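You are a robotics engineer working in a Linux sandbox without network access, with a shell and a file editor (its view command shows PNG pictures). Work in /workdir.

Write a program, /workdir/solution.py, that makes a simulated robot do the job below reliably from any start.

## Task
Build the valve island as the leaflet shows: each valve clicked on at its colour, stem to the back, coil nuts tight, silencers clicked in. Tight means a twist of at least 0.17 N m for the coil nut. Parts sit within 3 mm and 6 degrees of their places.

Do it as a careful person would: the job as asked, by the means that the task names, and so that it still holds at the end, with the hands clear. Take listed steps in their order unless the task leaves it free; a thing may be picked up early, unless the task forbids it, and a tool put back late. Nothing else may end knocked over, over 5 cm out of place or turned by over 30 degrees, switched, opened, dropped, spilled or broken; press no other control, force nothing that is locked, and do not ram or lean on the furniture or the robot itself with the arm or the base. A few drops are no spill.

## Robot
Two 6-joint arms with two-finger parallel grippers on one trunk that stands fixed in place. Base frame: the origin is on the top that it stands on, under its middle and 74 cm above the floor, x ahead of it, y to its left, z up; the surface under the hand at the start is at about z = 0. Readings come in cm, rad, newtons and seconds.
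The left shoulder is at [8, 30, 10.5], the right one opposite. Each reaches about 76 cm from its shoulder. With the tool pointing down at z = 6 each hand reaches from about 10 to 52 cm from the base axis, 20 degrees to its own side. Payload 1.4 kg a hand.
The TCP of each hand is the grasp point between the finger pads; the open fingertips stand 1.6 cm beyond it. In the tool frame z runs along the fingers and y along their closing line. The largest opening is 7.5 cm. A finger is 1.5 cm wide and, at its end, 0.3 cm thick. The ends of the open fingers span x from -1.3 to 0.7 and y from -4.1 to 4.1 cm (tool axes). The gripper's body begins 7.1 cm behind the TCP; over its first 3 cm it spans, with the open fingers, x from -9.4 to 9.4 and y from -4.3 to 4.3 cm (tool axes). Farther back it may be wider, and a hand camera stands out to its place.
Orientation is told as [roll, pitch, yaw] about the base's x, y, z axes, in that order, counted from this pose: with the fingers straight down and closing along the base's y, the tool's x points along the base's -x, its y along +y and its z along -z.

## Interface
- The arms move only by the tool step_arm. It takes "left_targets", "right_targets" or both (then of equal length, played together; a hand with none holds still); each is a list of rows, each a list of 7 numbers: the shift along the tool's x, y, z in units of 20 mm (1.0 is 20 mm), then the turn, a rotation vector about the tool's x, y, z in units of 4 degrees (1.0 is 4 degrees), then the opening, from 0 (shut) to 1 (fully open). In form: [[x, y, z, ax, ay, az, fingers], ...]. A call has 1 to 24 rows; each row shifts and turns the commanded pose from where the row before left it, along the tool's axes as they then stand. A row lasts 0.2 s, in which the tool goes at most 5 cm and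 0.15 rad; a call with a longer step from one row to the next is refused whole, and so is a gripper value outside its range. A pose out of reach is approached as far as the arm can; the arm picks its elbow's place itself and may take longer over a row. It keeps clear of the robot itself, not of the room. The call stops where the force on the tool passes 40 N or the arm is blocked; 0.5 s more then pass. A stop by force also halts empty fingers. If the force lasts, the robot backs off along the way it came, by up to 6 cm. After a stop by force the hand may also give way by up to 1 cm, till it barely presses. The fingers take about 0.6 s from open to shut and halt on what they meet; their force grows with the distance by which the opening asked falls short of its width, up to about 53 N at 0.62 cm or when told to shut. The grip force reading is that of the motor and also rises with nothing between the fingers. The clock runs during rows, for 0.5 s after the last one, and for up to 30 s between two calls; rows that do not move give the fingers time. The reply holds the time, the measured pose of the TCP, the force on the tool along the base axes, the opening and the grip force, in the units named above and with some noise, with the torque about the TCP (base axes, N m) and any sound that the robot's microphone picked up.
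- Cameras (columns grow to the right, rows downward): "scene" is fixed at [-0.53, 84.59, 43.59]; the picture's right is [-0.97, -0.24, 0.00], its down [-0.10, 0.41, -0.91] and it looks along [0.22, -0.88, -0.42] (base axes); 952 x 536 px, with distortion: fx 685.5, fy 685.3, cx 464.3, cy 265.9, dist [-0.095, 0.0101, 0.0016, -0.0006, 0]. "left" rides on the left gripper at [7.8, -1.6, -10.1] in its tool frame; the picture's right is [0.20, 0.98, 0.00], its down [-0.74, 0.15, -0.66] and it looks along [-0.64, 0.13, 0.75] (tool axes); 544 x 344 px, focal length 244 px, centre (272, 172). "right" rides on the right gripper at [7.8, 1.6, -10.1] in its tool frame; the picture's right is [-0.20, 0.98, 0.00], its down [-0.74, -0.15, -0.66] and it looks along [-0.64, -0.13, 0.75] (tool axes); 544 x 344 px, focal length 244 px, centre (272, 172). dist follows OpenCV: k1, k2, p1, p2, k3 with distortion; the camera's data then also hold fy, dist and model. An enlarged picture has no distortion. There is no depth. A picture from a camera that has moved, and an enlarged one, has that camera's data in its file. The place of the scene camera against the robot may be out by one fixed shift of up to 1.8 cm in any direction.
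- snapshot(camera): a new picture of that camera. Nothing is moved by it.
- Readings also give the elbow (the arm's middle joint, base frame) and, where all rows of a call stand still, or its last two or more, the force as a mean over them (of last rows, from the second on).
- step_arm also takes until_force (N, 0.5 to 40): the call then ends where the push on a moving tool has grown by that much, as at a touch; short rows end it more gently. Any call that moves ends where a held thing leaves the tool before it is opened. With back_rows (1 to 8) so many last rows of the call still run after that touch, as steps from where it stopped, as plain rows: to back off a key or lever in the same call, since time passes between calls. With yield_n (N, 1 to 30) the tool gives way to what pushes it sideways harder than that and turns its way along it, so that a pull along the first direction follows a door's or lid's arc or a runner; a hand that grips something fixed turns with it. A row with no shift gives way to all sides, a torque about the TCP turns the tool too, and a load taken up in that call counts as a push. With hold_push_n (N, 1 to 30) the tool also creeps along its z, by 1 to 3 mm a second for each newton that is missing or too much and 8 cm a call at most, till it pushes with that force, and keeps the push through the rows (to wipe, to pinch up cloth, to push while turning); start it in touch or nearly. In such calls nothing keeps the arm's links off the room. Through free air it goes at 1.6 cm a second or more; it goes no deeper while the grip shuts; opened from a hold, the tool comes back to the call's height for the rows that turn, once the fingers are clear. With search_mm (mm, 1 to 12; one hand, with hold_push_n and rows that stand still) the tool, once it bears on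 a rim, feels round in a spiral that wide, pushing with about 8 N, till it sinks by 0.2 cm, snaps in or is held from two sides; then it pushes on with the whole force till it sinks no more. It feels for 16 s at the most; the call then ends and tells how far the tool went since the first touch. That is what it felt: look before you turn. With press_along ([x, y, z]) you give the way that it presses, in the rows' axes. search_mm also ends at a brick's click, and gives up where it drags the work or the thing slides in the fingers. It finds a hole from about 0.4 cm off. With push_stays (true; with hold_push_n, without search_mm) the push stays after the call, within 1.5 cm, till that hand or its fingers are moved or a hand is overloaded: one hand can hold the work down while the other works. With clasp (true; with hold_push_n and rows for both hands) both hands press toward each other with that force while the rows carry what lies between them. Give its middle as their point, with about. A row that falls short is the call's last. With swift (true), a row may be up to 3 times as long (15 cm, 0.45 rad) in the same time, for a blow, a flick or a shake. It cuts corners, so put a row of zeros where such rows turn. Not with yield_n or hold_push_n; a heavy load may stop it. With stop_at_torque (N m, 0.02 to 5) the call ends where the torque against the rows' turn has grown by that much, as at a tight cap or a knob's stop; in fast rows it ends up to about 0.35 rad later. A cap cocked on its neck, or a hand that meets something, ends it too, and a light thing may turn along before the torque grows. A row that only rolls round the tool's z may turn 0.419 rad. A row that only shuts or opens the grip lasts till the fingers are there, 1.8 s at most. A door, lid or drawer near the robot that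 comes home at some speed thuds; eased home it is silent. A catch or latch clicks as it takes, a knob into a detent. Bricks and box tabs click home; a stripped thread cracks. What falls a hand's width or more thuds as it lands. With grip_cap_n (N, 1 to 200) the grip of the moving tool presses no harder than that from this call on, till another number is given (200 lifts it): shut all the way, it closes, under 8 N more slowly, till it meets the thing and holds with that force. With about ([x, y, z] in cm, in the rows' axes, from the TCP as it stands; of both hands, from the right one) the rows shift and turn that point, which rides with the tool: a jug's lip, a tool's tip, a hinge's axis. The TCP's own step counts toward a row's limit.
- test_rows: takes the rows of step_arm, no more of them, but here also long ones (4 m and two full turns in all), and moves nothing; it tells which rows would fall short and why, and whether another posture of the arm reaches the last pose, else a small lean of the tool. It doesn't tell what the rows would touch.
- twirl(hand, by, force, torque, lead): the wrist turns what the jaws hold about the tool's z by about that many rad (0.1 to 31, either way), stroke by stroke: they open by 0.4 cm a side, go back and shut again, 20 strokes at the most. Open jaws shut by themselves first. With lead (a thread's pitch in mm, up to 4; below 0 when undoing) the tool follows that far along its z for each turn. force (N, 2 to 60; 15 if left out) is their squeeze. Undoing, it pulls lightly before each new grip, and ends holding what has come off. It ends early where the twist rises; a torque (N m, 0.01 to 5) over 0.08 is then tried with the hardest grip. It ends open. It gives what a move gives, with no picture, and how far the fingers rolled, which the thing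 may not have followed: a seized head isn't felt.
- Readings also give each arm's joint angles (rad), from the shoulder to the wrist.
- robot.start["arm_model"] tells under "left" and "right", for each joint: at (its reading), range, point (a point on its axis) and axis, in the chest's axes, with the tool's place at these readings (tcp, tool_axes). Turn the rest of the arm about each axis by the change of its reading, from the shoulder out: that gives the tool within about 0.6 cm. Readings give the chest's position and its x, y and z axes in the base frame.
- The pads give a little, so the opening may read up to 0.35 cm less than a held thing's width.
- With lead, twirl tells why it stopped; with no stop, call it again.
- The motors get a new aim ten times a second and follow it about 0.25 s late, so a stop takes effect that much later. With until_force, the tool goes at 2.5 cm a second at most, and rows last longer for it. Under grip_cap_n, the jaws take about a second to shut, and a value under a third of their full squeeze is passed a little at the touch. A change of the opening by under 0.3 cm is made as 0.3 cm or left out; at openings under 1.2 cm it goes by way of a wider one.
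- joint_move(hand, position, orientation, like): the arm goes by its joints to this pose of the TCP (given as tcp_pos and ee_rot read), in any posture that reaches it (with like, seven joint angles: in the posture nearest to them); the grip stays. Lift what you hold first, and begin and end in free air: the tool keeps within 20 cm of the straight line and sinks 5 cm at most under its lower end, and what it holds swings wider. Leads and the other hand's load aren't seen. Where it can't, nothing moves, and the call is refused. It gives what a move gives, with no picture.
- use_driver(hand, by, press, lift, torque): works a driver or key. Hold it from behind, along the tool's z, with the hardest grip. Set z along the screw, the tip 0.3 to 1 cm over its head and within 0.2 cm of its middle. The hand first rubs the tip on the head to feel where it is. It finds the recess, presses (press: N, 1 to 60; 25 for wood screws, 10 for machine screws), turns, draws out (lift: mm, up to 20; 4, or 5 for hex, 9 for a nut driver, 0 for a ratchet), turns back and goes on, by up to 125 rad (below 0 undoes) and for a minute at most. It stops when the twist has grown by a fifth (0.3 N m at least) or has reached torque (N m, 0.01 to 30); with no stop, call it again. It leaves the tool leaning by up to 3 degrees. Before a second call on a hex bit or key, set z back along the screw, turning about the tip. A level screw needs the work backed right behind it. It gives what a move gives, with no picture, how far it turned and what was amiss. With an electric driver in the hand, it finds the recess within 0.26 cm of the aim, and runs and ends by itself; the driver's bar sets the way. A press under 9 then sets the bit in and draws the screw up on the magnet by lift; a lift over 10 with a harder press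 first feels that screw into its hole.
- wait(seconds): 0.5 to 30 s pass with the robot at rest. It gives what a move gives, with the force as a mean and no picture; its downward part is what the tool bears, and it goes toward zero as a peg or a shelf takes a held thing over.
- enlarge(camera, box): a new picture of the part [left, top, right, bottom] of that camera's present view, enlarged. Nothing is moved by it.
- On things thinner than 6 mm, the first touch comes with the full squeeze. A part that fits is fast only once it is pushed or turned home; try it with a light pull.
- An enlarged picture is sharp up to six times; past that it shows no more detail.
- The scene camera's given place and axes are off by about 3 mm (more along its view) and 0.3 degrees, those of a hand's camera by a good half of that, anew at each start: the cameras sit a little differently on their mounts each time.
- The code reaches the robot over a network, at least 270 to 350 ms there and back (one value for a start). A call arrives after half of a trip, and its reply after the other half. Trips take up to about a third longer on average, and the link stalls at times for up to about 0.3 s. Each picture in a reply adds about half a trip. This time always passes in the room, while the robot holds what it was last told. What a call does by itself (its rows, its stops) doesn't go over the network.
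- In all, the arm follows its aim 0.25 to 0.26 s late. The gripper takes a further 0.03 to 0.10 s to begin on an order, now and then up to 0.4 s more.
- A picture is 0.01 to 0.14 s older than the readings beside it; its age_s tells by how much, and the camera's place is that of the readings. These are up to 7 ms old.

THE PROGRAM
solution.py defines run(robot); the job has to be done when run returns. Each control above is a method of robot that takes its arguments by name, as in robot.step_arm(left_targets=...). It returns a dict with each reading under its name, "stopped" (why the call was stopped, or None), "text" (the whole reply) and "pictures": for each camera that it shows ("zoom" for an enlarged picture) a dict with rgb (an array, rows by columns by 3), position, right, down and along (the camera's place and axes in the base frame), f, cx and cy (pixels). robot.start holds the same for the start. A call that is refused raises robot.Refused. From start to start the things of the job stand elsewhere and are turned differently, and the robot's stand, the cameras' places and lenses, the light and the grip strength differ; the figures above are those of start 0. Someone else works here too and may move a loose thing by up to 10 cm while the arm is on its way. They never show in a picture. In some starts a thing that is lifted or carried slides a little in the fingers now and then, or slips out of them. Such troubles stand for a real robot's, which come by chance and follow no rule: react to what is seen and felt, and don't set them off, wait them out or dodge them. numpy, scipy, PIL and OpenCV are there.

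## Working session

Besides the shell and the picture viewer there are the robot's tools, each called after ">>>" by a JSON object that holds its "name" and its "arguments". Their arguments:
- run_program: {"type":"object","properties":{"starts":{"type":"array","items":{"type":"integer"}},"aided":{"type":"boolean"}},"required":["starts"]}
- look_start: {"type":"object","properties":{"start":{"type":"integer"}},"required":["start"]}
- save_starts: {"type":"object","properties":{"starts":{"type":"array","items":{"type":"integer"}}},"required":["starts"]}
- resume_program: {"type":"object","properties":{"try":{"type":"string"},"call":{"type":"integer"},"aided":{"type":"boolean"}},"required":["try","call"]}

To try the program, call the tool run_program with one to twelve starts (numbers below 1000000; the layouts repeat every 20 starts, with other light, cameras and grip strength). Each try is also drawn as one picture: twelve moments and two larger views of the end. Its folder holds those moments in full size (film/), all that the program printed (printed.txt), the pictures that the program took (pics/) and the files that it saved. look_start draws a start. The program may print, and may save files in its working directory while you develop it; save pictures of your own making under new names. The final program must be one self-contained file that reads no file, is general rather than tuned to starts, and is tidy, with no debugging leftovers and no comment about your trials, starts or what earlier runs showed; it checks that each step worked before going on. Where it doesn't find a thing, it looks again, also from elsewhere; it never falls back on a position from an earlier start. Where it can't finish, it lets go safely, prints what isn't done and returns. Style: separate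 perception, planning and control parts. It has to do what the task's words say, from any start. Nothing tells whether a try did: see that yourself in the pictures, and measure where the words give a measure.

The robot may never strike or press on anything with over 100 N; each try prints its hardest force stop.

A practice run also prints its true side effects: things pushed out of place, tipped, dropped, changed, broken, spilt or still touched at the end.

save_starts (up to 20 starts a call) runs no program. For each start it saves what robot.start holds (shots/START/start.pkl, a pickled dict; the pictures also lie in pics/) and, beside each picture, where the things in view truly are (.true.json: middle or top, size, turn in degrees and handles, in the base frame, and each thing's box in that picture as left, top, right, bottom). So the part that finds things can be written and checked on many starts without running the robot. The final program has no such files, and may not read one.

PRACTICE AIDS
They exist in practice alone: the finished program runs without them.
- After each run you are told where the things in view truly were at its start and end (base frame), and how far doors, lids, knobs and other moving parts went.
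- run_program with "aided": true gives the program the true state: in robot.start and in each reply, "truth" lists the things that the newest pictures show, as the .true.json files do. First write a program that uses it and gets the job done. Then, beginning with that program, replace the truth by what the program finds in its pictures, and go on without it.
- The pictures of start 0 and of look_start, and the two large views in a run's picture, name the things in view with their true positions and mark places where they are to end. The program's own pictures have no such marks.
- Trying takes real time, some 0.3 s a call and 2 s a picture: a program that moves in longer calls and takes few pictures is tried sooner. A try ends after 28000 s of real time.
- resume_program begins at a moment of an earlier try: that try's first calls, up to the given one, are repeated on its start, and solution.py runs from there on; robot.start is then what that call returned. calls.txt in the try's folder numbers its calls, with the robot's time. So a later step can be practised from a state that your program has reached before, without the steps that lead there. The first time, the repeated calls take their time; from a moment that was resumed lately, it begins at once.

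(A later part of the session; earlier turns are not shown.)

```bash
cd /workdir; cat src/c_vision.py
```

```text
# ======================================================================================
# Perception: pictures, colours, and fitting a model to a picture
# ======================================================================================

MAT_TINT = np.exp([-0.30, 0.0, -0.12])


def ramp(value, zero, one):
    return np.clip((value - zero) / (one - zero), 0, 1)


class Colours:
    """How well colours, scaled so that the mat has brightness 1, agree with each material."""

    HUES = {"red": (1, 12), "orange": (35, 5), "brass": (50, 13), "yellow": (47, 8),
            "blue": (214, 16), "mat": (153, 18)}

    def __init__(self, rgb):
        hsv = cv2.cvtColor(np.ascontiguousarray(rgb, np.float32), cv2.COLOR_RGB2HSV)
        self.hue, self.value = hsv[..., 0], hsv[..., 2]
        self.chroma = hsv[..., 1] * self.value / (self.value + 0.06)

    def like(self, material):
        if material in self.HUES:
            hue, width = self.HUES[material]
            off = np.abs((self.hue - hue + 180) % 360 - 180)
            vivid = ramp(self.chroma, 0.08, 0.18) if material == "mat" else ramp(self.chroma, 0.1, 0.4)
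            return ramp(off, 2 * width, width) * vivid
        if material == "polished brass":
            return np.maximum(self.like("brass"), ramp(self.value, 1.3, 1.6) * ramp(self.chroma, 0.4, 0.3))
        if material == "hole":
            return ramp(self.value, 1.2, 0.7)
        if material in ("black", "finger"):
            return ramp(self.value, 1.1, 0.55) * ramp(self.chroma * self.value, 0.2, 0.09)
        if material == "knurl":
            return np.maximum(ramp(np.abs(self.hue - 65), 50, 30), ramp(self.value, 0.5, 0.25))
        if material == "steel":
            return 1 - 0.6 * self.like("mat")
        if material in ("deck", "white"):
            return ramp(self.value, 0.45, 0.8) * ramp(self.chroma, 0.22, 0.12)
        return np.ones_like(self.value)


class View:
    """A picture with its lens; the camera's pose is kept apart from it."""

    def __init__(self, picture, balance=None):
        self.f, self.centre = picture["f"], np.array([picture["cx"], picture["cy"]])
        rgb = picture["rgb"].astype(np.float32)
        overexposed = (rgb[..., 0] > 248) & (rgb[..., 2] < 0.7 * rgb[..., 1])
        rgb[overexposed, 0] = np.maximum(rgb[overexposed, 0], rgb[overexposed, 1] / 0.87)
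        self.size = np.array(rgb.shape[1::-1])
        self.balance = self._mat_colour(rgb, balance)
        self.rgb = rgb / self.balance

    @staticmethod
    def _mat_colour(rgb, fallback):
        pixels = rgb[::4, ::4].reshape(-1, 3)
        log = np.log(pixels + 1)
        a, b = log[:, 0] - log[:, 1], log[:, 1] - log[:, 2]
        mat = pixels[(a < -0.18) & (a > -0.5) & (b > -0.03) & (b < 0.25) & (pixels[:, 1] > 40)]
        if len(mat) < 0.04 * len(pixels):
            return np.full(3, 115, np.float32) if fallback is None else fallback
        tint = np.median(mat / mat[:, 1:2], axis=0) / MAT_TINT
        return (tint * np.percentile(mat[:, 1], 65)).astype(np.float32)

    def project(self, points):
        return self.centre + self.f * points[..., :2] / np.maximum(points[..., 2:], 1e-3)

    def rays(self, pixels):
        rays = np.c_[(np.atleast_2d(pixels) - self.centre) / self.f, np.ones(len(np.atleast_2d(pixels)))]
        return rays / np.linalg.norm(rays, axis=1, keepdims=True)

    def inside(self, pixels, margin=0):
        return ((pixels > margin) & (pixels < self.size - margin)).all(-1)

    def sample(self, pixels, image=None):
        grid = (pixels - 0.5).astype(np.float32)
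        return cv2.remap(self.rgb if image is None else image, grid[..., 0], grid[..., 1],
                         cv2.INTER_LINEAR, borderMode=cv2.BORDER_REPLICATE)


class Edges:
    """A model's edges in one view, and how well the picture supports them at each sideways offset."""

    SIDE = 2

    def __init__(self, view, camera, shape, pose, scene, search, count):
        self.view, self.camera = view, camera
        self._choose(shape, pose, [(shape, pose)] + list(scene), count)
        if len(self.points):
            self._measure(int(np.clip(search, 3, 40)))

    def _choose(self, shape, pose, bodies, count):
        view, local = self.view, inverse(self.camera) @ pose
        eye = inverse(local)[:3, 3]
        spacing = 5 * np.linalg.norm(eye - shape.middle) / view.f
        parts = [(*s.outline(eye, spacing), s.weight) for s in shape.visible if s.weight]
        points, tangents = np.vstack([p[0] for p in parts]), np.vstack([p[1] for p in parts])
        weights = np.concatenate([np.full(len(p[0]), p[2]) for p in parts])
        seen = moved(local, points)
        pixels = view.project(seen)
        along = view.project(seen + 0.01 * tangents @ local[:3, :3].T) - pixels
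        normals = along[:, ::-1] * (1, -1) / (np.linalg.norm(along, axis=1, keepdims=True) + 1e-9)
        keep = np.flatnonzero(view.inside(pixels, 4) & (seen[:, 2] > 2))
        if len(keep) > 3 * count:
            keep = keep[np.linspace(0, len(keep) - 1, 3 * count).astype(int)]
        points, weights, seen, pixels, normals = (a[keep] for a in (points, weights, seen, pixels, normals))
        distance = np.linalg.norm(seen, axis=1)
        gap = np.maximum(1.5, 0.06 * view.f / distance)[:, None] * normals
        probes = np.vstack([pixels + k * gap for k in (-1, 1, -2.5, 2.5)])
        depth, what = cast(bodies, self.camera[:3, 3], view.rays(probes) @ self.camera[:3, :3].T)
        depth, what = depth.reshape(4, -1) - distance, what.reshape(4, -1, 3)
        own = what[..., 0] == 0
        hidden = np.where(own, depth < -0.7, depth < -0.25)
        touching = own[:2] & (np.abs(depth[:2]) < 0.7)
        good = touching.any(0) & ~hidden[:2].any(0) & ~(hidden[2:] & ~own[2:]).any(0) & (what[0] != what[1]).any(1)
        good = np.flatnonzero(good)
        sides = np.c_[materials(bodies, what[0, good]), materials(bodies, what[1, good])]
        faint = np.isin(sides, ("mirror", "mat")).all(1)
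        keep, sides = good[~faint], sides[~faint]
        self.points, self.pixels, self.normals, self.sides = points[keep], pixels[keep], normals[keep], sides
        self.weights = weights[keep] * np.where(sides[:, 0] == sides[:, 1], 0.5, 1.0)

    def _measure(self, search):
        self.search, k = search, self.SIDE
        offsets = np.arange(-search - k, search + k + 1)
        line = self.pixels[:, None] + offsets[:, None] * self.normals[:, None]
        along = self.normals[:, None, ::-1] * (1, -1)
        rgb = np.mean([self.view.sample(line + t * along) for t in (-1.5, 0, 1.5)], axis=0)
        step = rgb[:, k + 1:1 - k] - rgb[:, k - 1:-1 - k]
        grey = step.mean(2, keepdims=True)
        change = np.sqrt(grey[..., 0] ** 2 + 2 * ((step - grey) ** 2).sum(2))
        contrast = change / (rgb[:, k:-k].mean(2) + 0.4)
        colours = Colours(rgb)
        first, second = np.ones((2, *rgb.shape[:2]), np.float32)
        for material in np.unique(self.sides):
            like = colours.like(material)
            for side, store in enumerate((first, second)):
                rows = self.sides[:, side] == material
                store[rows] = like[rows]
        right_way = (0.1 + 0.9 * first[:, :-2 * k]) * (0.1 + 0.9 * second[:, 2 * k:])
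        wrong_way = (0.1 + 0.9 * first[:, 2 * k:]) * (0.1 + 0.9 * second[:, :-2 * k])
        agreement = np.sqrt(right_way) * np.minimum(1, right_way / wrong_way)
        before, here, after = change[:, :-2], change[:, 1:-1], change[:, 2:]
        peak = np.pad((here >= before) & (here > after), ((0, 0), (1, 1)))
        fraction = np.pad(0.5 * (after - before) / (2 * here - before - after + 1e-9), ((0, 0), (1, 1)))
        self.offsets = np.arange(-search, search + 1) + np.where(peak, fraction, 0)
        self.scores = peak * agreement * contrast ** 2 / (contrast ** 2 + 0.07 ** 2) * self.view.inside(line[:, k:-k], 2)

    def linearised(self, pose):
        """Each edge point's sideways offset at a pose, and its change with a small step of the pose."""
        local = inverse(self.camera) @ pose
        seen = moved(local, self.points)
        slope = np.c_[self.normals, -(self.normals * seen[:, :2]).sum(1) / seen[:, 2]] * self.view.f / seen[:, 2:]
        slope = slope @ local[:3, :3]
        return ((self.view.project(seen) - self.pixels) * self.normals).sum(1), np.c_[slope, np.cross(self.points, slope)]

    def support(self, offsets, blur):
        """Summed support of rows of offsets."""
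        smooth = cv2.GaussianBlur(self.scores.astype(np.float32), (2 * int(3 * blur) + 1, 1), blur,
                                  borderType=cv2.BORDER_CONSTANT)
        smooth = np.pad(np.minimum(smooth * blur * 2.5, 1), ((0, 0), (1, 1))) * self.weights[:, None]
        index = np.clip(np.rint(offsets).astype(np.int32) + self.search + 1, 0, 2 * self.search + 2)
        return smooth[np.arange(len(smooth)), index].sum(-1)

    def nearest(self, offsets, blur):
        """The best picture edge near each offset: the way to it and its worth."""
        miss = self.offsets - offsets[:, None]
        worth = self.scores * np.exp(-0.5 * (miss / blur) ** 2)
        rows, best = np.arange(len(worth)), worth.argmax(1)
        return miss[rows, best], worth[rows, best]


class Fit:
    """A fitted pose, the covariance of a small step from it, and the share of its edges that were found."""

    def __init__(self, pose, covariance, quality=0.0, count=0, edges=None):
        self.pose, self.covariance, self.quality, self.count, self.edges = pose, covariance, quality, count, edges
        self.share = 0.0


def best_step(edges, pose, covariance, random):
    """Searches the likely steps from a pose for the one that the picture supports best."""
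    offsets, slope = edges.linearised(pose)
    information = np.linalg.inv(covariance)
    reach = np.sqrt(np.mean(np.sum(slope @ covariance * slope, axis=1)))
    steps = random.multivariate_normal(np.zeros(6), covariance, 1200, method="cholesky")
    steps[0] = 0
    blur = max(1.0, reach / 3)
    while True:
        worth = edges.support(offsets + steps @ slope.T, blur) - 0.004 * edges.weights.sum() * np.sum(
            steps @ information * steps, axis=1)
        elite = steps[np.argsort(-worth)[:12]]
        if blur <= 1.0:
            return elite[0]
        local = np.linalg.inv(information + slope.T @ slope / (len(slope) * 0.4 * blur ** 2))
        steps = np.repeat(elite, 40, axis=0) + random.multivariate_normal(np.zeros(6), local, 480, method="cholesky")
        steps[::40] = elite
        blur = max(1.0, blur / 1.5)


def fit_model(view, camera, shape, expected, covariance, scene, start=None, count=300):
    """Fits a shape's pose to a view, given where it is expected and the other bodies in the scene."""
    random = np.random.default_rng(0)
    information = np.linalg.inv(covariance)
    pose, open_range = expected if start is None else start, covariance
    result = Fit(expected, covariance)
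    for attempt in range(3):
        local = inverse(camera) @ pose
        pixel = np.linalg.norm(moved(local, shape.middle)) / view.f
        reach = math.sqrt(open_range.diagonal()[:3].max() + open_range.diagonal()[3:].max() * shape.reach ** 2) / pixel
        edges = Edges(view, camera, shape, pose, scene, 2.2 * reach + 3, count)
        if len(edges.points) < 12:
            return result
        before = pose
        if attempt < 2:
            pose = pose @ from_step(best_step(edges, pose, open_range, random))
        for blur in (2.0, 1.5, 1.2, 1.0, 1.0):
            offsets, slope = edges.linearised(pose)
            miss, worth = edges.nearest(offsets, blur)
            weight = worth * edges.weights / (0.6 ** 2 + (0.015 / pixel) ** 2) / max(1, len(miss) / 40)
            normal = information + slope.T @ (slope * weight[:, None])
            pull = slope.T @ (weight * miss) + information @ to_step(inverse(pose) @ expected)
            pose = pose @ from_step(np.linalg.solve(normal, pull))
        offsets, slope = edges.linearised(pose)
        worth = edges.nearest(offsets, max(1.2, 0.04 / pixel))[1]
        result = Fit(pose, np.linalg.inv(normal), worth @ edges.weights / edges.weights.sum(), len(worth), edges)
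        change = np.abs(offsets - edges.linearised(before)[0]).mean()
        if change < 1.0:
            break
        open_range = np.linalg.inv(information + slope.T @ slope / (len(slope) * (0.3 * change + 1) ** 2))
    return result
```

```bash
cd /workdir; cat src/d_detect.py src/e_scene.py
```

```text
# ======================================================================================
# Perception: finding things in one picture
# ======================================================================================

FIELD_LOW, FIELD_HIGH = np.array([-6.0, -62.0]), np.array([66.0, 70.0])
UNTELLING = ("none", "any", "mirror")


class Shot:
    """A picture from a hand's camera, with the arm's posture and opening when it was taken."""

    def __init__(self, picture, hand, width, calibration, balance=None):
        self.hand, self.width, self.calibration = hand, width, calibration
        self.view = View(picture, balance)
        self.q = calibration.chains[hand].backward(read_camera(picture) @ inverse(calibration.mounts[hand]))
        self.colours = Colours(cv2.GaussianBlur(self.view.rgb, (0, 0), max(0.6, self.view.f / 400)))
        self.sighted = None

    @property
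    def camera(self):
        """The camera's true pose: by the manifold where that was sighted, else by the calibration."""
        if self.sighted is None:
            return self.calibration.camera(self.hand, self.q)
        return self.calibration.manifold() @ inverse(self.sighted)

    @property
    def tool(self):
        return self.camera @ inverse(self.calibration.mount(self.hand))

    def hand_bodies(self):
        return hand_bodies(self.tool, self.width)

    def pixels(self, points):
        return self.view.project(moved(inverse(self.camera), points))

    def rays(self, pixels):
        return self.view.rays(pixels) @ self.camera[:3, :3].T

    def on_level(self, pixels, height):
        rays, eye = self.rays(pixels), self.camera[:3, 3]
        return eye + rays * (height - eye[2]) / np.minimum(rays[:, 2:], -1e-3)

    def sees(self, points, bodies=()):
        """Which points lie in the picture, hidden neither by the hand nor by other bodies."""
        offsets = np.atleast_2d(points) - self.camera[:3, 3]
        distance = np.linalg.norm(offsets, axis=1)
        depth = cast(self.hand_bodies() + list(bodies), self.camera[:3, 3], offsets / distance[:, None])[0]
        return self.view.inside(self.pixels(np.atleast_2d(points)), 2) & (depth > distance - 0.2)

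    def covered(self, bodies, margin=1, but=()):
        """A mask of the pixels that bodies cover, but for their faces of some materials."""
        columns, rows = np.meshgrid(*(np.arange(2, n, 4) for n in self.view.size))
        what = cast(bodies, self.camera[:3, 3], self.rays(np.c_[columns.ravel(), rows.ravel()]))[1]
        mask = ~np.isin(materials(bodies, what), ("none", *but)).reshape(rows.shape)
        mask = cv2.dilate(mask.astype(np.uint8), np.ones((2 * margin + 1,) * 2))
        return cv2.resize(mask, tuple(self.view.size.tolist()), interpolation=cv2.INTER_NEAREST) > 0


def round_kernel(size):
    return cv2.getStructuringElement(cv2.MORPH_ELLIPSE, (size, size))


def patches(shot, colour, hidden, height=1.5, narrowest=1.5, largest=45):
    """The middles of the patches of a colour, as places at a height above the table."""
    grid = np.stack(np.meshgrid(*(np.arange(a, b, 0.2) for a, b in zip(FIELD_LOW, FIELD_HIGH)), indexing="ij"), -1)
    pixels = shot.pixels(np.dstack([grid, np.full(grid.shape[:2], height)]))
    like = shot.view.sample(pixels, (shot.colours.like(colour) * ~hidden).astype(np.float32))
    mask = ((like > 0.4) & shot.view.inside(pixels)).astype(np.uint8)
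    if narrowest:
        mask = cv2.morphologyEx(mask, cv2.MORPH_CLOSE, round_kernel(7))
        mask = cv2.morphologyEx(mask, cv2.MORPH_OPEN, round_kernel(int(narrowest / 0.2)))
    _, _, stats, middles = cv2.connectedComponentsWithStats(mask)
    return [np.r_[FIELD_LOW + 0.2 * middle[::-1], height]
            for area, middle in zip(stats[1:, cv2.CC_STAT_AREA] * 0.04, middles[1:]) if 0.4 < area < largest]


def manifold_guesses(shot):
    """Poses and colour orders of the manifold, from pairs of coloured tabs that have the mat before them."""
    hidden, mat = shot.covered(shot.hand_bodies(), 0), shot.colours.like("mat").astype(np.float32)
    tabs = {c: [p for p in patches(shot, c, hidden, DECK - 0.2, 0, 9)
                if shot.view.sample(shot.pixels(p - np.outer((1.5, 2, 3), X))[None], mat).max() > 0.5] for c in COLOURS}
    for order in itertools.permutations(COLOURS):
        for i, j in itertools.combinations(range(3), 2):
            for first, second in itertools.product(tabs[order[i]], tabs[order[j]]):
                row = first - second
                if abs(np.linalg.norm(row) / (STATIONS[i] - STATIONS[j]) - 1) < 0.17 and row[1] > 2 * abs(row[0]):
                    R = about(2, math.atan2(-row[0], row[1]))
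                    yield frame((first + second) * (0.5, 0.5, 0) + R @ (3.4, -(STATIONS[i] + STATIONS[j]) / 2, 0), R), order


class Window:
    """A coarse grid of pixels round a place, on which the colours of a shape at rest are tried."""

    STEP, SLIDE = 0.25, 8

    def __init__(self, shot, place, reach, others):
        self.shot, self.eye = shot, shot.camera[:3, 3]
        local = moved(inverse(shot.camera), place)
        self.spacing = self.STEP * shot.view.f / local[2]
        half = int(reach * np.linalg.norm(local) / local[2] / self.STEP) + 1 + self.SLIDE
        steps = np.arange(-half, half + 1) * self.spacing
        self.middle = shot.pixels(place)
        self.grid = self.middle + np.stack(np.meshgrid(steps, steps), -1)
        rays = shot.rays(self.grid.reshape(-1, 2))
        open_view = cast(others, self.eye, rays)[0] > np.linalg.norm(local) - 0.5
        self.open = open_view.reshape(self.grid.shape[:2]) & shot.view.inside(self.grid)
        self.colours = Colours(shot.view.sample(self.grid, cv2.blur(shot.view.rgb, (max(1, int(self.spacing)),) * 2)))
        self.inner = rays.reshape(*self.grid.shape[:2], 3)[self.SLIDE:-self.SLIDE, self.SLIDE:-self.SLIDE]
        self.gains = {}

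    def best_place(self, shape, pose, pivot):
        """Slides a pose to where its colours fit best. Returns the area that they gain, and the pose."""
        what = cast([(shape, pose)], self.eye, self.inner.reshape(-1, 3))[1]
        faces = materials([(shape, pose)], what).reshape(self.inner.shape[:2])
        score = np.zeros((2 * self.SLIDE + 1,) * 2, np.float32)
        for material in set(np.unique(faces)) - set(UNTELLING):
            if material not in self.gains:
                gain = self.colours.like(material) - (0.7 if material in ("steel", "knurl") else 0.45)
                self.gains[material] = (gain * self.open).astype(np.float32)
            score += cv2.matchTemplate(self.gains[material], (faces == material).astype(np.float32), cv2.TM_CCORR)
        row, column = np.unravel_index(score.argmax(), score.shape)
        point = moved(pose, pivot)
        pixel = self.shot.pixels(point) + (np.array([column, row]) - self.SLIDE) * self.spacing
        return score.max() * self.STEP ** 2, shifted(pose, self.shot.on_level(pixel, point[2])[0] - point)


def resting_guesses(shot, kind, place, ways, others, count=3):
    """Of the ways of resting (number, level) near a place, the few poses whose colours agree best with the picture."""
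    reach = np.linalg.norm(kind.shape.corners - kind.body, axis=1).max()
    window, tried = Window(shot, place, reach, others), []
    for number, level in ways:
        rest, period = kind.rests[number]
        spot = shot.on_level(window.middle, level + moved(rest, kind.body)[2])[0]
        for yaw in np.arange(0, max(period - 0.01, 0.01), 18 * DEG):
            pose = frame((spot[0], spot[1], level), about(2, yaw)) @ rest
            tried.append((*window.best_place(kind.shape, pose, kind.body), (number, level), yaw, period + 1e-6))
    tried.sort(key=lambda t: -t[0])
    chosen = []
    for gain, pose, way, yaw, period in tried:
        if gain > max(0.5, 0.8 * tried[0][0]) and all(
                way != w or abs((yaw - y + period / 2) % period - period / 2) > 25 * DEG for _, w, y in chosen):
            chosen.append((pose, way, yaw))
    return [(pose, way[0]) for pose, way, _ in chosen[:count]]


def resting_doubt(pose, shift, yaw, height=0.05, tilt=0.4 * DEG):
    """Covariance of a small step of a thing that may slide and turn on what carries it."""
    turn = adjoint(frame(R=pose[:3, :3].T))
    return turn @ spread((shift, shift, height), (tilt, tilt, yaw)) @ turn.T


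def colour_agreement(shot, shape, pose, others):
    """The share of a shape's picture that has the right colours, and the share of it that is in sight."""
    corners = shot.pixels(moved(pose, shape.corners))
    grid = np.stack(np.meshgrid(*np.linspace(corners.min(0), corners.max(0), 28).T), -1)
    rays, eye = shot.rays(grid.reshape(-1, 2)), shot.camera[:3, 3]
    depth, what = cast([(shape, pose)], eye, rays)
    faces = materials([(shape, pose)], what)
    telling = ~np.isin(faces, UNTELLING)
    in_sight = telling & (depth < cast(others, eye, rays)[0] + 0.05) & shot.view.inside(grid).ravel()
    colours = Colours(shot.view.sample(grid))
    agreeing = sum(colours.like(m).ravel()[in_sight & (faces == m)].sum() for m in np.unique(faces[in_sight]))
    return agreeing / (in_sight.sum() + 1e-9), in_sight.sum() / (telling.sum() + 1e-9)


def fit_part(shot, shape, pose, covariance, others):
    """Fits a part by its edges. The fit's quality also counts its colours, and its share tells how much was in sight."""
    fit = fit_model(shot.view, shot.camera, shape, pose, covariance, others, count=150)
    agreement, fit.share = colour_agreement(shot, shape, fit.pose, others)
    fit.quality = math.sqrt(fit.quality) * agreement
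    return fit


def label_evidence(shot, pose, others):
    """For each side of a coil, counted from its -x face: above zero where the light label shows, below where not."""
    across, up = np.meshgrid(np.linspace(-0.9, 0.9, 13), (-1.05, -0.9, -0.25, 0, 0.25, 0.9, 1.05))
    face = np.stack([np.full(up.shape, -1.41), across, up + COIL_HEIGHT / 2], -1)
    evidence = np.zeros(4)
    for side, spin in enumerate(spins(4)):
        points = moved(pose @ spin, face)
        pixels = shot.pixels(points)
        facing = -(pose @ spin)[:3, 0] @ unit(shot.camera[:3, 3] - points[3, 6])
        if facing > 0.15 and shot.sees(points.reshape(-1, 3), others).mean() > 0.9:
            grey = shot.view.sample(pixels).mean(2)
            ratio = (np.percentile(grey[2:5], 70) + 0.03) / (np.median(grey[[0, 1, 5, 6]]) + 0.03)
            sharpness = ramp(np.linalg.norm(pixels[0, 6] - pixels[-1, 6]), 4, 16) * ramp(facing, 0.15, 0.35)
            evidence[side] = sharpness * np.clip((ratio - 1.4) / 0.3, -1, 2)
    return evidence


def lens_of(picture):
    return {"size": np.array(picture["rgb"].shape[1::-1]), "centre": (picture["cx"], picture["cy"]), "f": picture["f"]}


def zoom_box(lens, points):
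    """The part of a picture, of the picture's own shape, that holds points given in the camera's frame."""
    size = lens["size"]
    pixels = np.clip(lens["centre"] + lens["f"] * points[:, :2] / np.maximum(points[:, 2:], 1), 0, size)
    extent = np.rint(size * np.clip((np.ptp(pixels, axis=0) / size).max(), 0.25, 1))
    corner = np.rint(np.clip((pixels.min(0) + pixels.max(0) - extent) / 2, 0, size - extent))
    return np.r_[corner, corner + extent].astype(int).tolist()


# ======================================================================================
# Perception: the scene as it is known from all pictures
# ======================================================================================

GOOD_PART, GOOD_MANIFOLD = 0.55, 0.55
WORK_ZONE = 37


class Part:
    """A part. While it is held, grip is its pose in the tool's frame; once it is mounted, seat is its y on the manifold."""

    def __init__(self, kind, pose, quality):
        self.kind, self.pose, self.quality = kind, pose, quality
        self.grip, self.seat, self.mishaps = None, None, 0
        self.tight, self.turned = kind is not NUT, 0.0
        self.label = np.zeros(4)

    @property
    def mounted(self):
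        return self.seat is not None

    @property
    def middle(self):
        return moved(self.pose, self.kind.body)

    @property
    def label_known(self):
        second, first = np.sort(self.label)[-2:]
        return first - second > 1.2

    def weigh_label(self, shot, others):
        """Adds a picture's evidence on a coil's label, and turns the pose so that the label is on its -x face."""
        self.label += label_evidence(shot, self.pose, others)
        side = int(self.label.argmax())
        self.pose, self.label = self.pose @ spins(4)[side], np.roll(self.label, -side)


class Clutter:
    """What else stands on the table: wherever no picture has shown the bare mat, or a known thing, behind a place."""

    CELL = 0.5
    LEVELS = np.array([0.3, 1.0, 2.0, 3.5, 5.0, 7.0, 9.0, 11.0, 13.0])

    def __init__(self):
        axes = [np.arange(low, high, self.CELL) for low, high in zip(FIELD_LOW, FIELD_HIGH)]
        self.upright = np.stack(np.meshgrid(*axes, self.LEVELS, indexing="ij"), -1).astype(np.float32)
        self.leaning = self.upright + np.outer(self.LEVELS / LEAFLET_SLOPE, X).astype(np.float32)
        self.unseen = np.ones((2, *self.upright.shape[:3]), bool)
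        self._field = None

    def carve(self, shot, known, held=()):
        mat = cv2.morphologyEx((shot.colours.like("mat") > 0.5).astype(np.uint8), cv2.MORPH_OPEN, round_kernel(5))
        tape = (shot.colours.like("yellow") > 0.3) & cv2.dilate(mat, round_kernel(21))
        floor = cv2.morphologyEx(mat | tape | shot.covered(known), cv2.MORPH_CLOSE, round_kernel(5))
        floor = (floor > 0) & ~shot.covered(shot.hand_bodies() + list(held))
        for points, unseen in zip((self.upright, self.leaning), self.unseen):
            pixels = shot.pixels(points[unseen])
            free = shot.view.inside(pixels)
            free[free] = floor[tuple(pixels[free, ::-1].astype(int).T)]
            unseen[unseen] = ~free
        self._field = None

    def heights(self):
        """Columns where something may stand, and slopes where a leaflet may lean."""
        columns = np.r_[0, self.LEVELS[1:], self.LEVELS[-1] + 1][np.cumprod(self.unseen[0], axis=2).sum(2)]
        columns = ndimage.grey_opening(columns, size=(2, 2))
        leaning = ndimage.binary_opening(self.unseen[1].all(2), np.ones((3, 16)))
        leaning[:int((24 - FIELD_LOW[0]) / self.CELL)] = False
        columns[ndimage.binary_dilation(leaning, np.ones((11, 3)))] = 0
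        behind = np.cumsum(np.cumsum(leaning, axis=0) > 0, axis=0) * self.CELL
        return np.where(behind > 0, np.minimum(behind * LEAFLET_SLOPE, 27), columns)

    def distance(self, points):
        if self._field is None:
            heights = self.heights()[..., None]
            empty = (np.arange(64) * self.CELL > heights) | (heights == 0)
            self._field = (ndimage.distance_transform_edt(empty) * self.CELL - 0.25).astype(np.float32)
        index = (points - np.r_[FIELD_LOW, 0]) / self.CELL
        return ndimage.map_coordinates(self._field, index.T, order=1, mode="nearest")


class Scene:
    def __init__(self, calibration):
        self.calibration = calibration
        self.colours, self.manifold_shape, self.rack = None, None, None
        self.parts, self.clutter, self.last_seen = [], Clutter(), {}

    @property
    def manifold(self):
        return self.calibration.manifold()

    def fixtures(self):
        return [(self.manifold_shape, self.manifold)] + ([] if self.rack is None else [(RACK, self.rack)])

    def bodies(self, without=None):
        """The known things, but for the table and for what is held."""
        return self.fixtures() + [(p.kind.shape, p.pose) for p in self.parts if p is not without and p.grip is None]

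    def surroundings(self, shot, without=None):
        """Everything that shows in a shot, but for one part."""
        held = [(p.kind.shape, shot.tool @ p.grip) for p in self.parts if p.grip is not None and p is not without]
        return shot.hand_bodies() + self.bodies(without) + held + [(TABLE, np.eye(4))]

    def loose(self, kind):
        return [p for p in self.parts if p.kind is kind and not p.mounted]

    def missing(self, kind):
        return NEEDED[kind] - sum(p.kind is kind for p in self.parts)

    def forget(self, part, place, fallen):
        """Notes that a part is lost near a place."""
        self.parts.remove(part)
        self.last_seen[part.kind] = (place, fallen)

    def fit_held(self, shot, part):
        """A held part's pose in the tool's frame: near where it was, unless it fits clearly better farther off."""
        lever, others, best = adjoint(inverse(part.grip)), self.surroundings(shot, part), None
        for shift, swing, turn in ((0.15, 1.5, 0.8), (0.4, 7, 1.5), (0.9, 16, 3)):
            if swing < 10 or best.quality < 0.72:
                doubt = lever @ spread((shift, 0.12, shift), np.array([turn, swing, turn]) * DEG) @ lever.T
                fit = fit_part(shot, part.kind.shape, shot.tool @ part.grip, doubt, others)
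                best = fit if best is None or fit.quality > best.quality + 0.04 else best
        log("  grip", "q %.2f share %.2f" % (best.quality, best.share), to_step(inverse(shot.tool) @ best.pose @ inverse(part.grip)) * (1, 1, 1, 57, 57, 57))  #dev
        show(shot, best, part.kind.name)  #dev
        return inverse(shot.tool) @ best.pose if best.quality > 0.4 else part.grip

    def off_seat(self, shot, part, y):
        """Fits a part that has been let go at a seat. Returns its small step from the seat, or None if it is not there."""
        seat, others = self.manifold @ part.kind.seated(y), self.surroundings(shot, part)
        guided, loose = (fit_part(shot, part.kind.shape, shifted(seat, 0.2 * Z), doubt, others) for doubt in (
            spread((0.04, 0.04, 0.35), (DEG, DEG, 3 * DEG)), spread((0.4, 0.4, 0.5), 7 * DEG)))
        fit = loose if loose.quality > guided.quality + 0.06 else guided
        show(shot, fit, part.kind.name)  #dev
        log("  off seat", part.kind.name, "q %.2f %.2f share %.2f" % (guided.quality, loose.quality, fit.share), to_step(inverse(seat) @ fit.pose) * (1, 1, 1, 57, 57, 57), truth_of(part, fit.pose))  #dev
        if fit.quality < GOOD_PART or fit.share < 0.3:
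            return None
        part.pose = fit.pose
        if part.kind is COIL:
            part.weigh_label(shot, others)
        return to_step(inverse(seat) @ part.pose) * (1, 1, 1, 1, 1, not part.kind.round)

    def find_manifold(self, shots):
        """Looks for the manifold by its tabs and takes in the best sight of it."""
        lever = adjoint(frame((-3.4, 0, DECK)))
        doubt, sights = lever @ spread((0.3, 0.3, 0.8), (4 * DEG, 4 * DEG, 2 * DEG)) @ lever.T, []
        for shot in shots:
            others = shot.hand_bodies() + [(TABLE, np.eye(4))]
            for pose, order in manifold_guesses(shot):
                if self.colours in (None, order):
                    fit = fit_model(shot.view, shot.camera, manifold_shape(order), pose, doubt, others)
                    if fit.quality > GOOD_MANIFOLD and fit.count > 100:
                        sights.append((fit.quality * math.sqrt(fit.count), fit, shot, order))
        if not sights:
            return False
        _, fit, shot, order = max(sights, key=lambda sight: sight[0])
        if self.colours is None:
            self.colours, self.manifold_shape = order, manifold_shape(order)
            self.calibration.state[:3] = *fit.pose[:2, 3], math.atan2(fit.pose[1, 0], fit.pose[0, 0])
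        self._learn(shot, fit)
        return True

    def sight_manifold(self, shot):
        """Fits the manifold where it is expected, and learns from that where the camera is."""
        doubt = 6 * self.calibration.doubt(shot.hand, shot.q)
        island, members = self.manifold_shape, [self.manifold_shape]
        for part in self.parts:
            if part.mounted and part.kind in VALVES.values():
                island = island.joined(part.kind.shape, part.kind.seated(part.seat))
                members.append(part.kind.shape)
        others = [body for body in self.surroundings(shot) if body[0] not in members]
        fit = fit_model(shot.view, shot.camera, island, self.manifold, doubt, others)
        show(shot, fit)  #dev
        if fit.quality > GOOD_MANIFOLD and fit.count > 80:
            self._learn(shot, fit)
        return shot.sighted is not None

    def _learn(self, shot, fit):
        seen = inverse(shot.camera) @ fit.pose
        self.calibration.learn(shot.hand, shot.q, seen, fit.covariance)
        shot.sighted = self.calibration.blend(shot.hand, shot.q, seen, fit.covariance)
        for part in self.parts:
            if part.mounted:
                part.pose = self.manifold @ part.kind.seated(part.seat)

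    def _ways(self, kind, place, fallen):
        """The ways in which a part that is seen at a place may rest, each with the height of what carries it."""
        if self.rack is None:
            at_rack = kind is GASKET
        else:
            at_rack = RACK.distance(moved(inverse(self.rack), place[None]))[0] < 2.5
        levels = {0.0}
        if fallen:
            firm = [(p.kind.shape, p.pose) for p in self.parts if p.mounted] + self.fixtures()
            depths = [cast(firm, place * (1, 1, 0) + offset + 20 * Z, -Z[None])[0][0] for offset in (0, X, -X, Y, -Y)]
            levels |= {round(20 - depth, 1) for depth in depths if np.isfinite(depth)}
        ways = {(n, level) for n in range(len(kind.rests) if fallen else kind.usual) for level in levels}
        if kind is SILENCER or (kind is GASKET and at_rack):
            ways.discard((0, 0.0))
        if at_rack and kind.stored:
            ways.add((0, kind.stored))
        return sorted(ways)

    def _judge(self, kind, pose, shots, without=None):
        """Fits a guess in the first shot and checks it in the two others that show it best."""
        def fitted(shot, start, shift, yaw):
            return fit_part(shot, kind.shape, start, resting_doubt(start, shift, yaw), self.surroundings(shot, without))

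        fits = [fitted(shots[0], pose, 0.25, 7 * DEG)]
        pose, middle = fits[0].pose, moved(fits[0].pose, kind.body)
        if fits[0].quality < 0.7 * GOOD_PART or fits[0].share < 0.5:
            return 0.0, pose
        corners = moved(pose, kind.shape.solids[0].corners)
        showing = [s for s in shots[1:] if s.sees(corners).mean() > 0.8]
        showing.sort(key=lambda s: np.linalg.norm(s.camera[:3, 3] - middle))
        fits += [fit for fit in (fitted(s, pose, 0.2, 4 * DEG) for s in showing[:2]) if fit.share > 0.6]
        places = np.array([moved(fit.pose, kind.body) for fit in fits])
        qualities = np.array([fit.quality for fit in fits])
        mean = np.average(places, axis=0, weights=qualities ** 2 + 1e-9)
        scatter = np.linalg.norm(places - mean, axis=1).mean()
        return (qualities.mean() + qualities.max()) / 2 - 0.3 * max(0, scatter - 0.12), shifted(pose, mean - middle)

    def identify(self, kinds, place, shots, fallen, without=None):
        """The part that best explains a patch of colour in the first shot, or None."""
        others, found = self.surroundings(shots[0], without)[:-1], []
        for kind in kinds:
            for pose, way in resting_guesses(shots[0], kind, place, self._ways(kind, place, fallen), others):
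                quality, pose = self._judge(kind, pose, shots, without)
                found.append(Part(kind, pose, quality - (way >= kind.usual) * (0.22 if kind is NUT else 0.04)))
        best = max(found, key=lambda part: part.quality, default=None)
        return best if best and best.quality > GOOD_PART else None

    def search(self, shots, wanted=tuple(NEEDED), near=None, fallen=False):
        """Looks in shots for the wanted parts that are missing: in the work zone, or round a place."""
        hidden = [shot.covered(self.surroundings(shot), but=("mat", "white", "deck", "mirror")) for shot in shots]
        for colour in dict.fromkeys(kind.colour for kind in wanted if self.missing(kind) > 0):
            kinds = [kind for kind in NEEDED if kind.colour == colour]
            seeds = [(shot, place) for shot, mask in zip(shots, hidden) for place in patches(shot, colour, mask)
                     if self._may_lie_at(place, near)]
            seeds.sort(key=lambda seed: np.linalg.norm(seed[0].camera[:3, 3] - seed[1]))
            found, refused = [], []
            for shot, place in seeds:
                ray = unit(place - shot.camera[:3, 3])[None]
                if (np.isfinite(cast([(p.kind.shape, p.pose) for p in found], shot.camera[:3, 3], ray)[0][0])
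                        or sum(np.linalg.norm(place - other) < 2 for other in refused) >= 4):
                    continue
                part = self.identify(kinds, place, [shot] + [s for s in shots if s is not shot], fallen)
                if part and all(np.linalg.norm(part.middle - p.middle) > 1.7 for p in found + self.parts):
                    found.append(part)
                else:
                    refused.append(place)
            for part in sorted(found, key=lambda p: -p.quality):
                if self.missing(part.kind) > 0:
                    self.parts.append(part)
                    for shot in shots if part.kind is COIL else ():
                        part.weigh_label(shot, self.surroundings(shot, part))

    def _may_lie_at(self, place, near):
        x, y, _ = moved(inverse(self.manifold), place)
        if near is not None:
            return np.linalg.norm(place - near) < 16
        return abs(y) < WORK_ZONE and x < 29 and np.linalg.norm(place[:2]) > 5

    def find_rack(self, shots):
        """Fits the rack under the gaskets that it holds."""
        sights = []
        for gasket, post in itertools.product([p for p in self.loose(GASKET) if p.pose[2, 3] > 1], POSTS):
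            pose = frame(gasket.pose[:3, 3] * (1, 1, 0), self.manifold[:3, :3]) @ frame(-Y * post)
            for shot in sorted(shots, key=lambda s: -s.sees(moved(pose, RACK.skin[::10])).mean())[:2]:
                fit = fit_model(shot.view, shot.camera, RACK, pose, resting_doubt(pose, 0.3, 2 * DEG), self.surroundings(shot))
                sights.append((fit.quality * math.sqrt(fit.count), fit.quality, fit.pose))
        _, quality, pose = max(sights, key=lambda sight: sight[0], default=(0, 0, None))
        self.rack = pose if quality > 0.45 else None

    def carve(self, shots):
        for shot in shots:
            held = [(p.kind.shape, shot.tool @ p.grip) for p in self.parts if p.grip is not None]
            self.clutter.carve(shot, self.bodies(), held)
```

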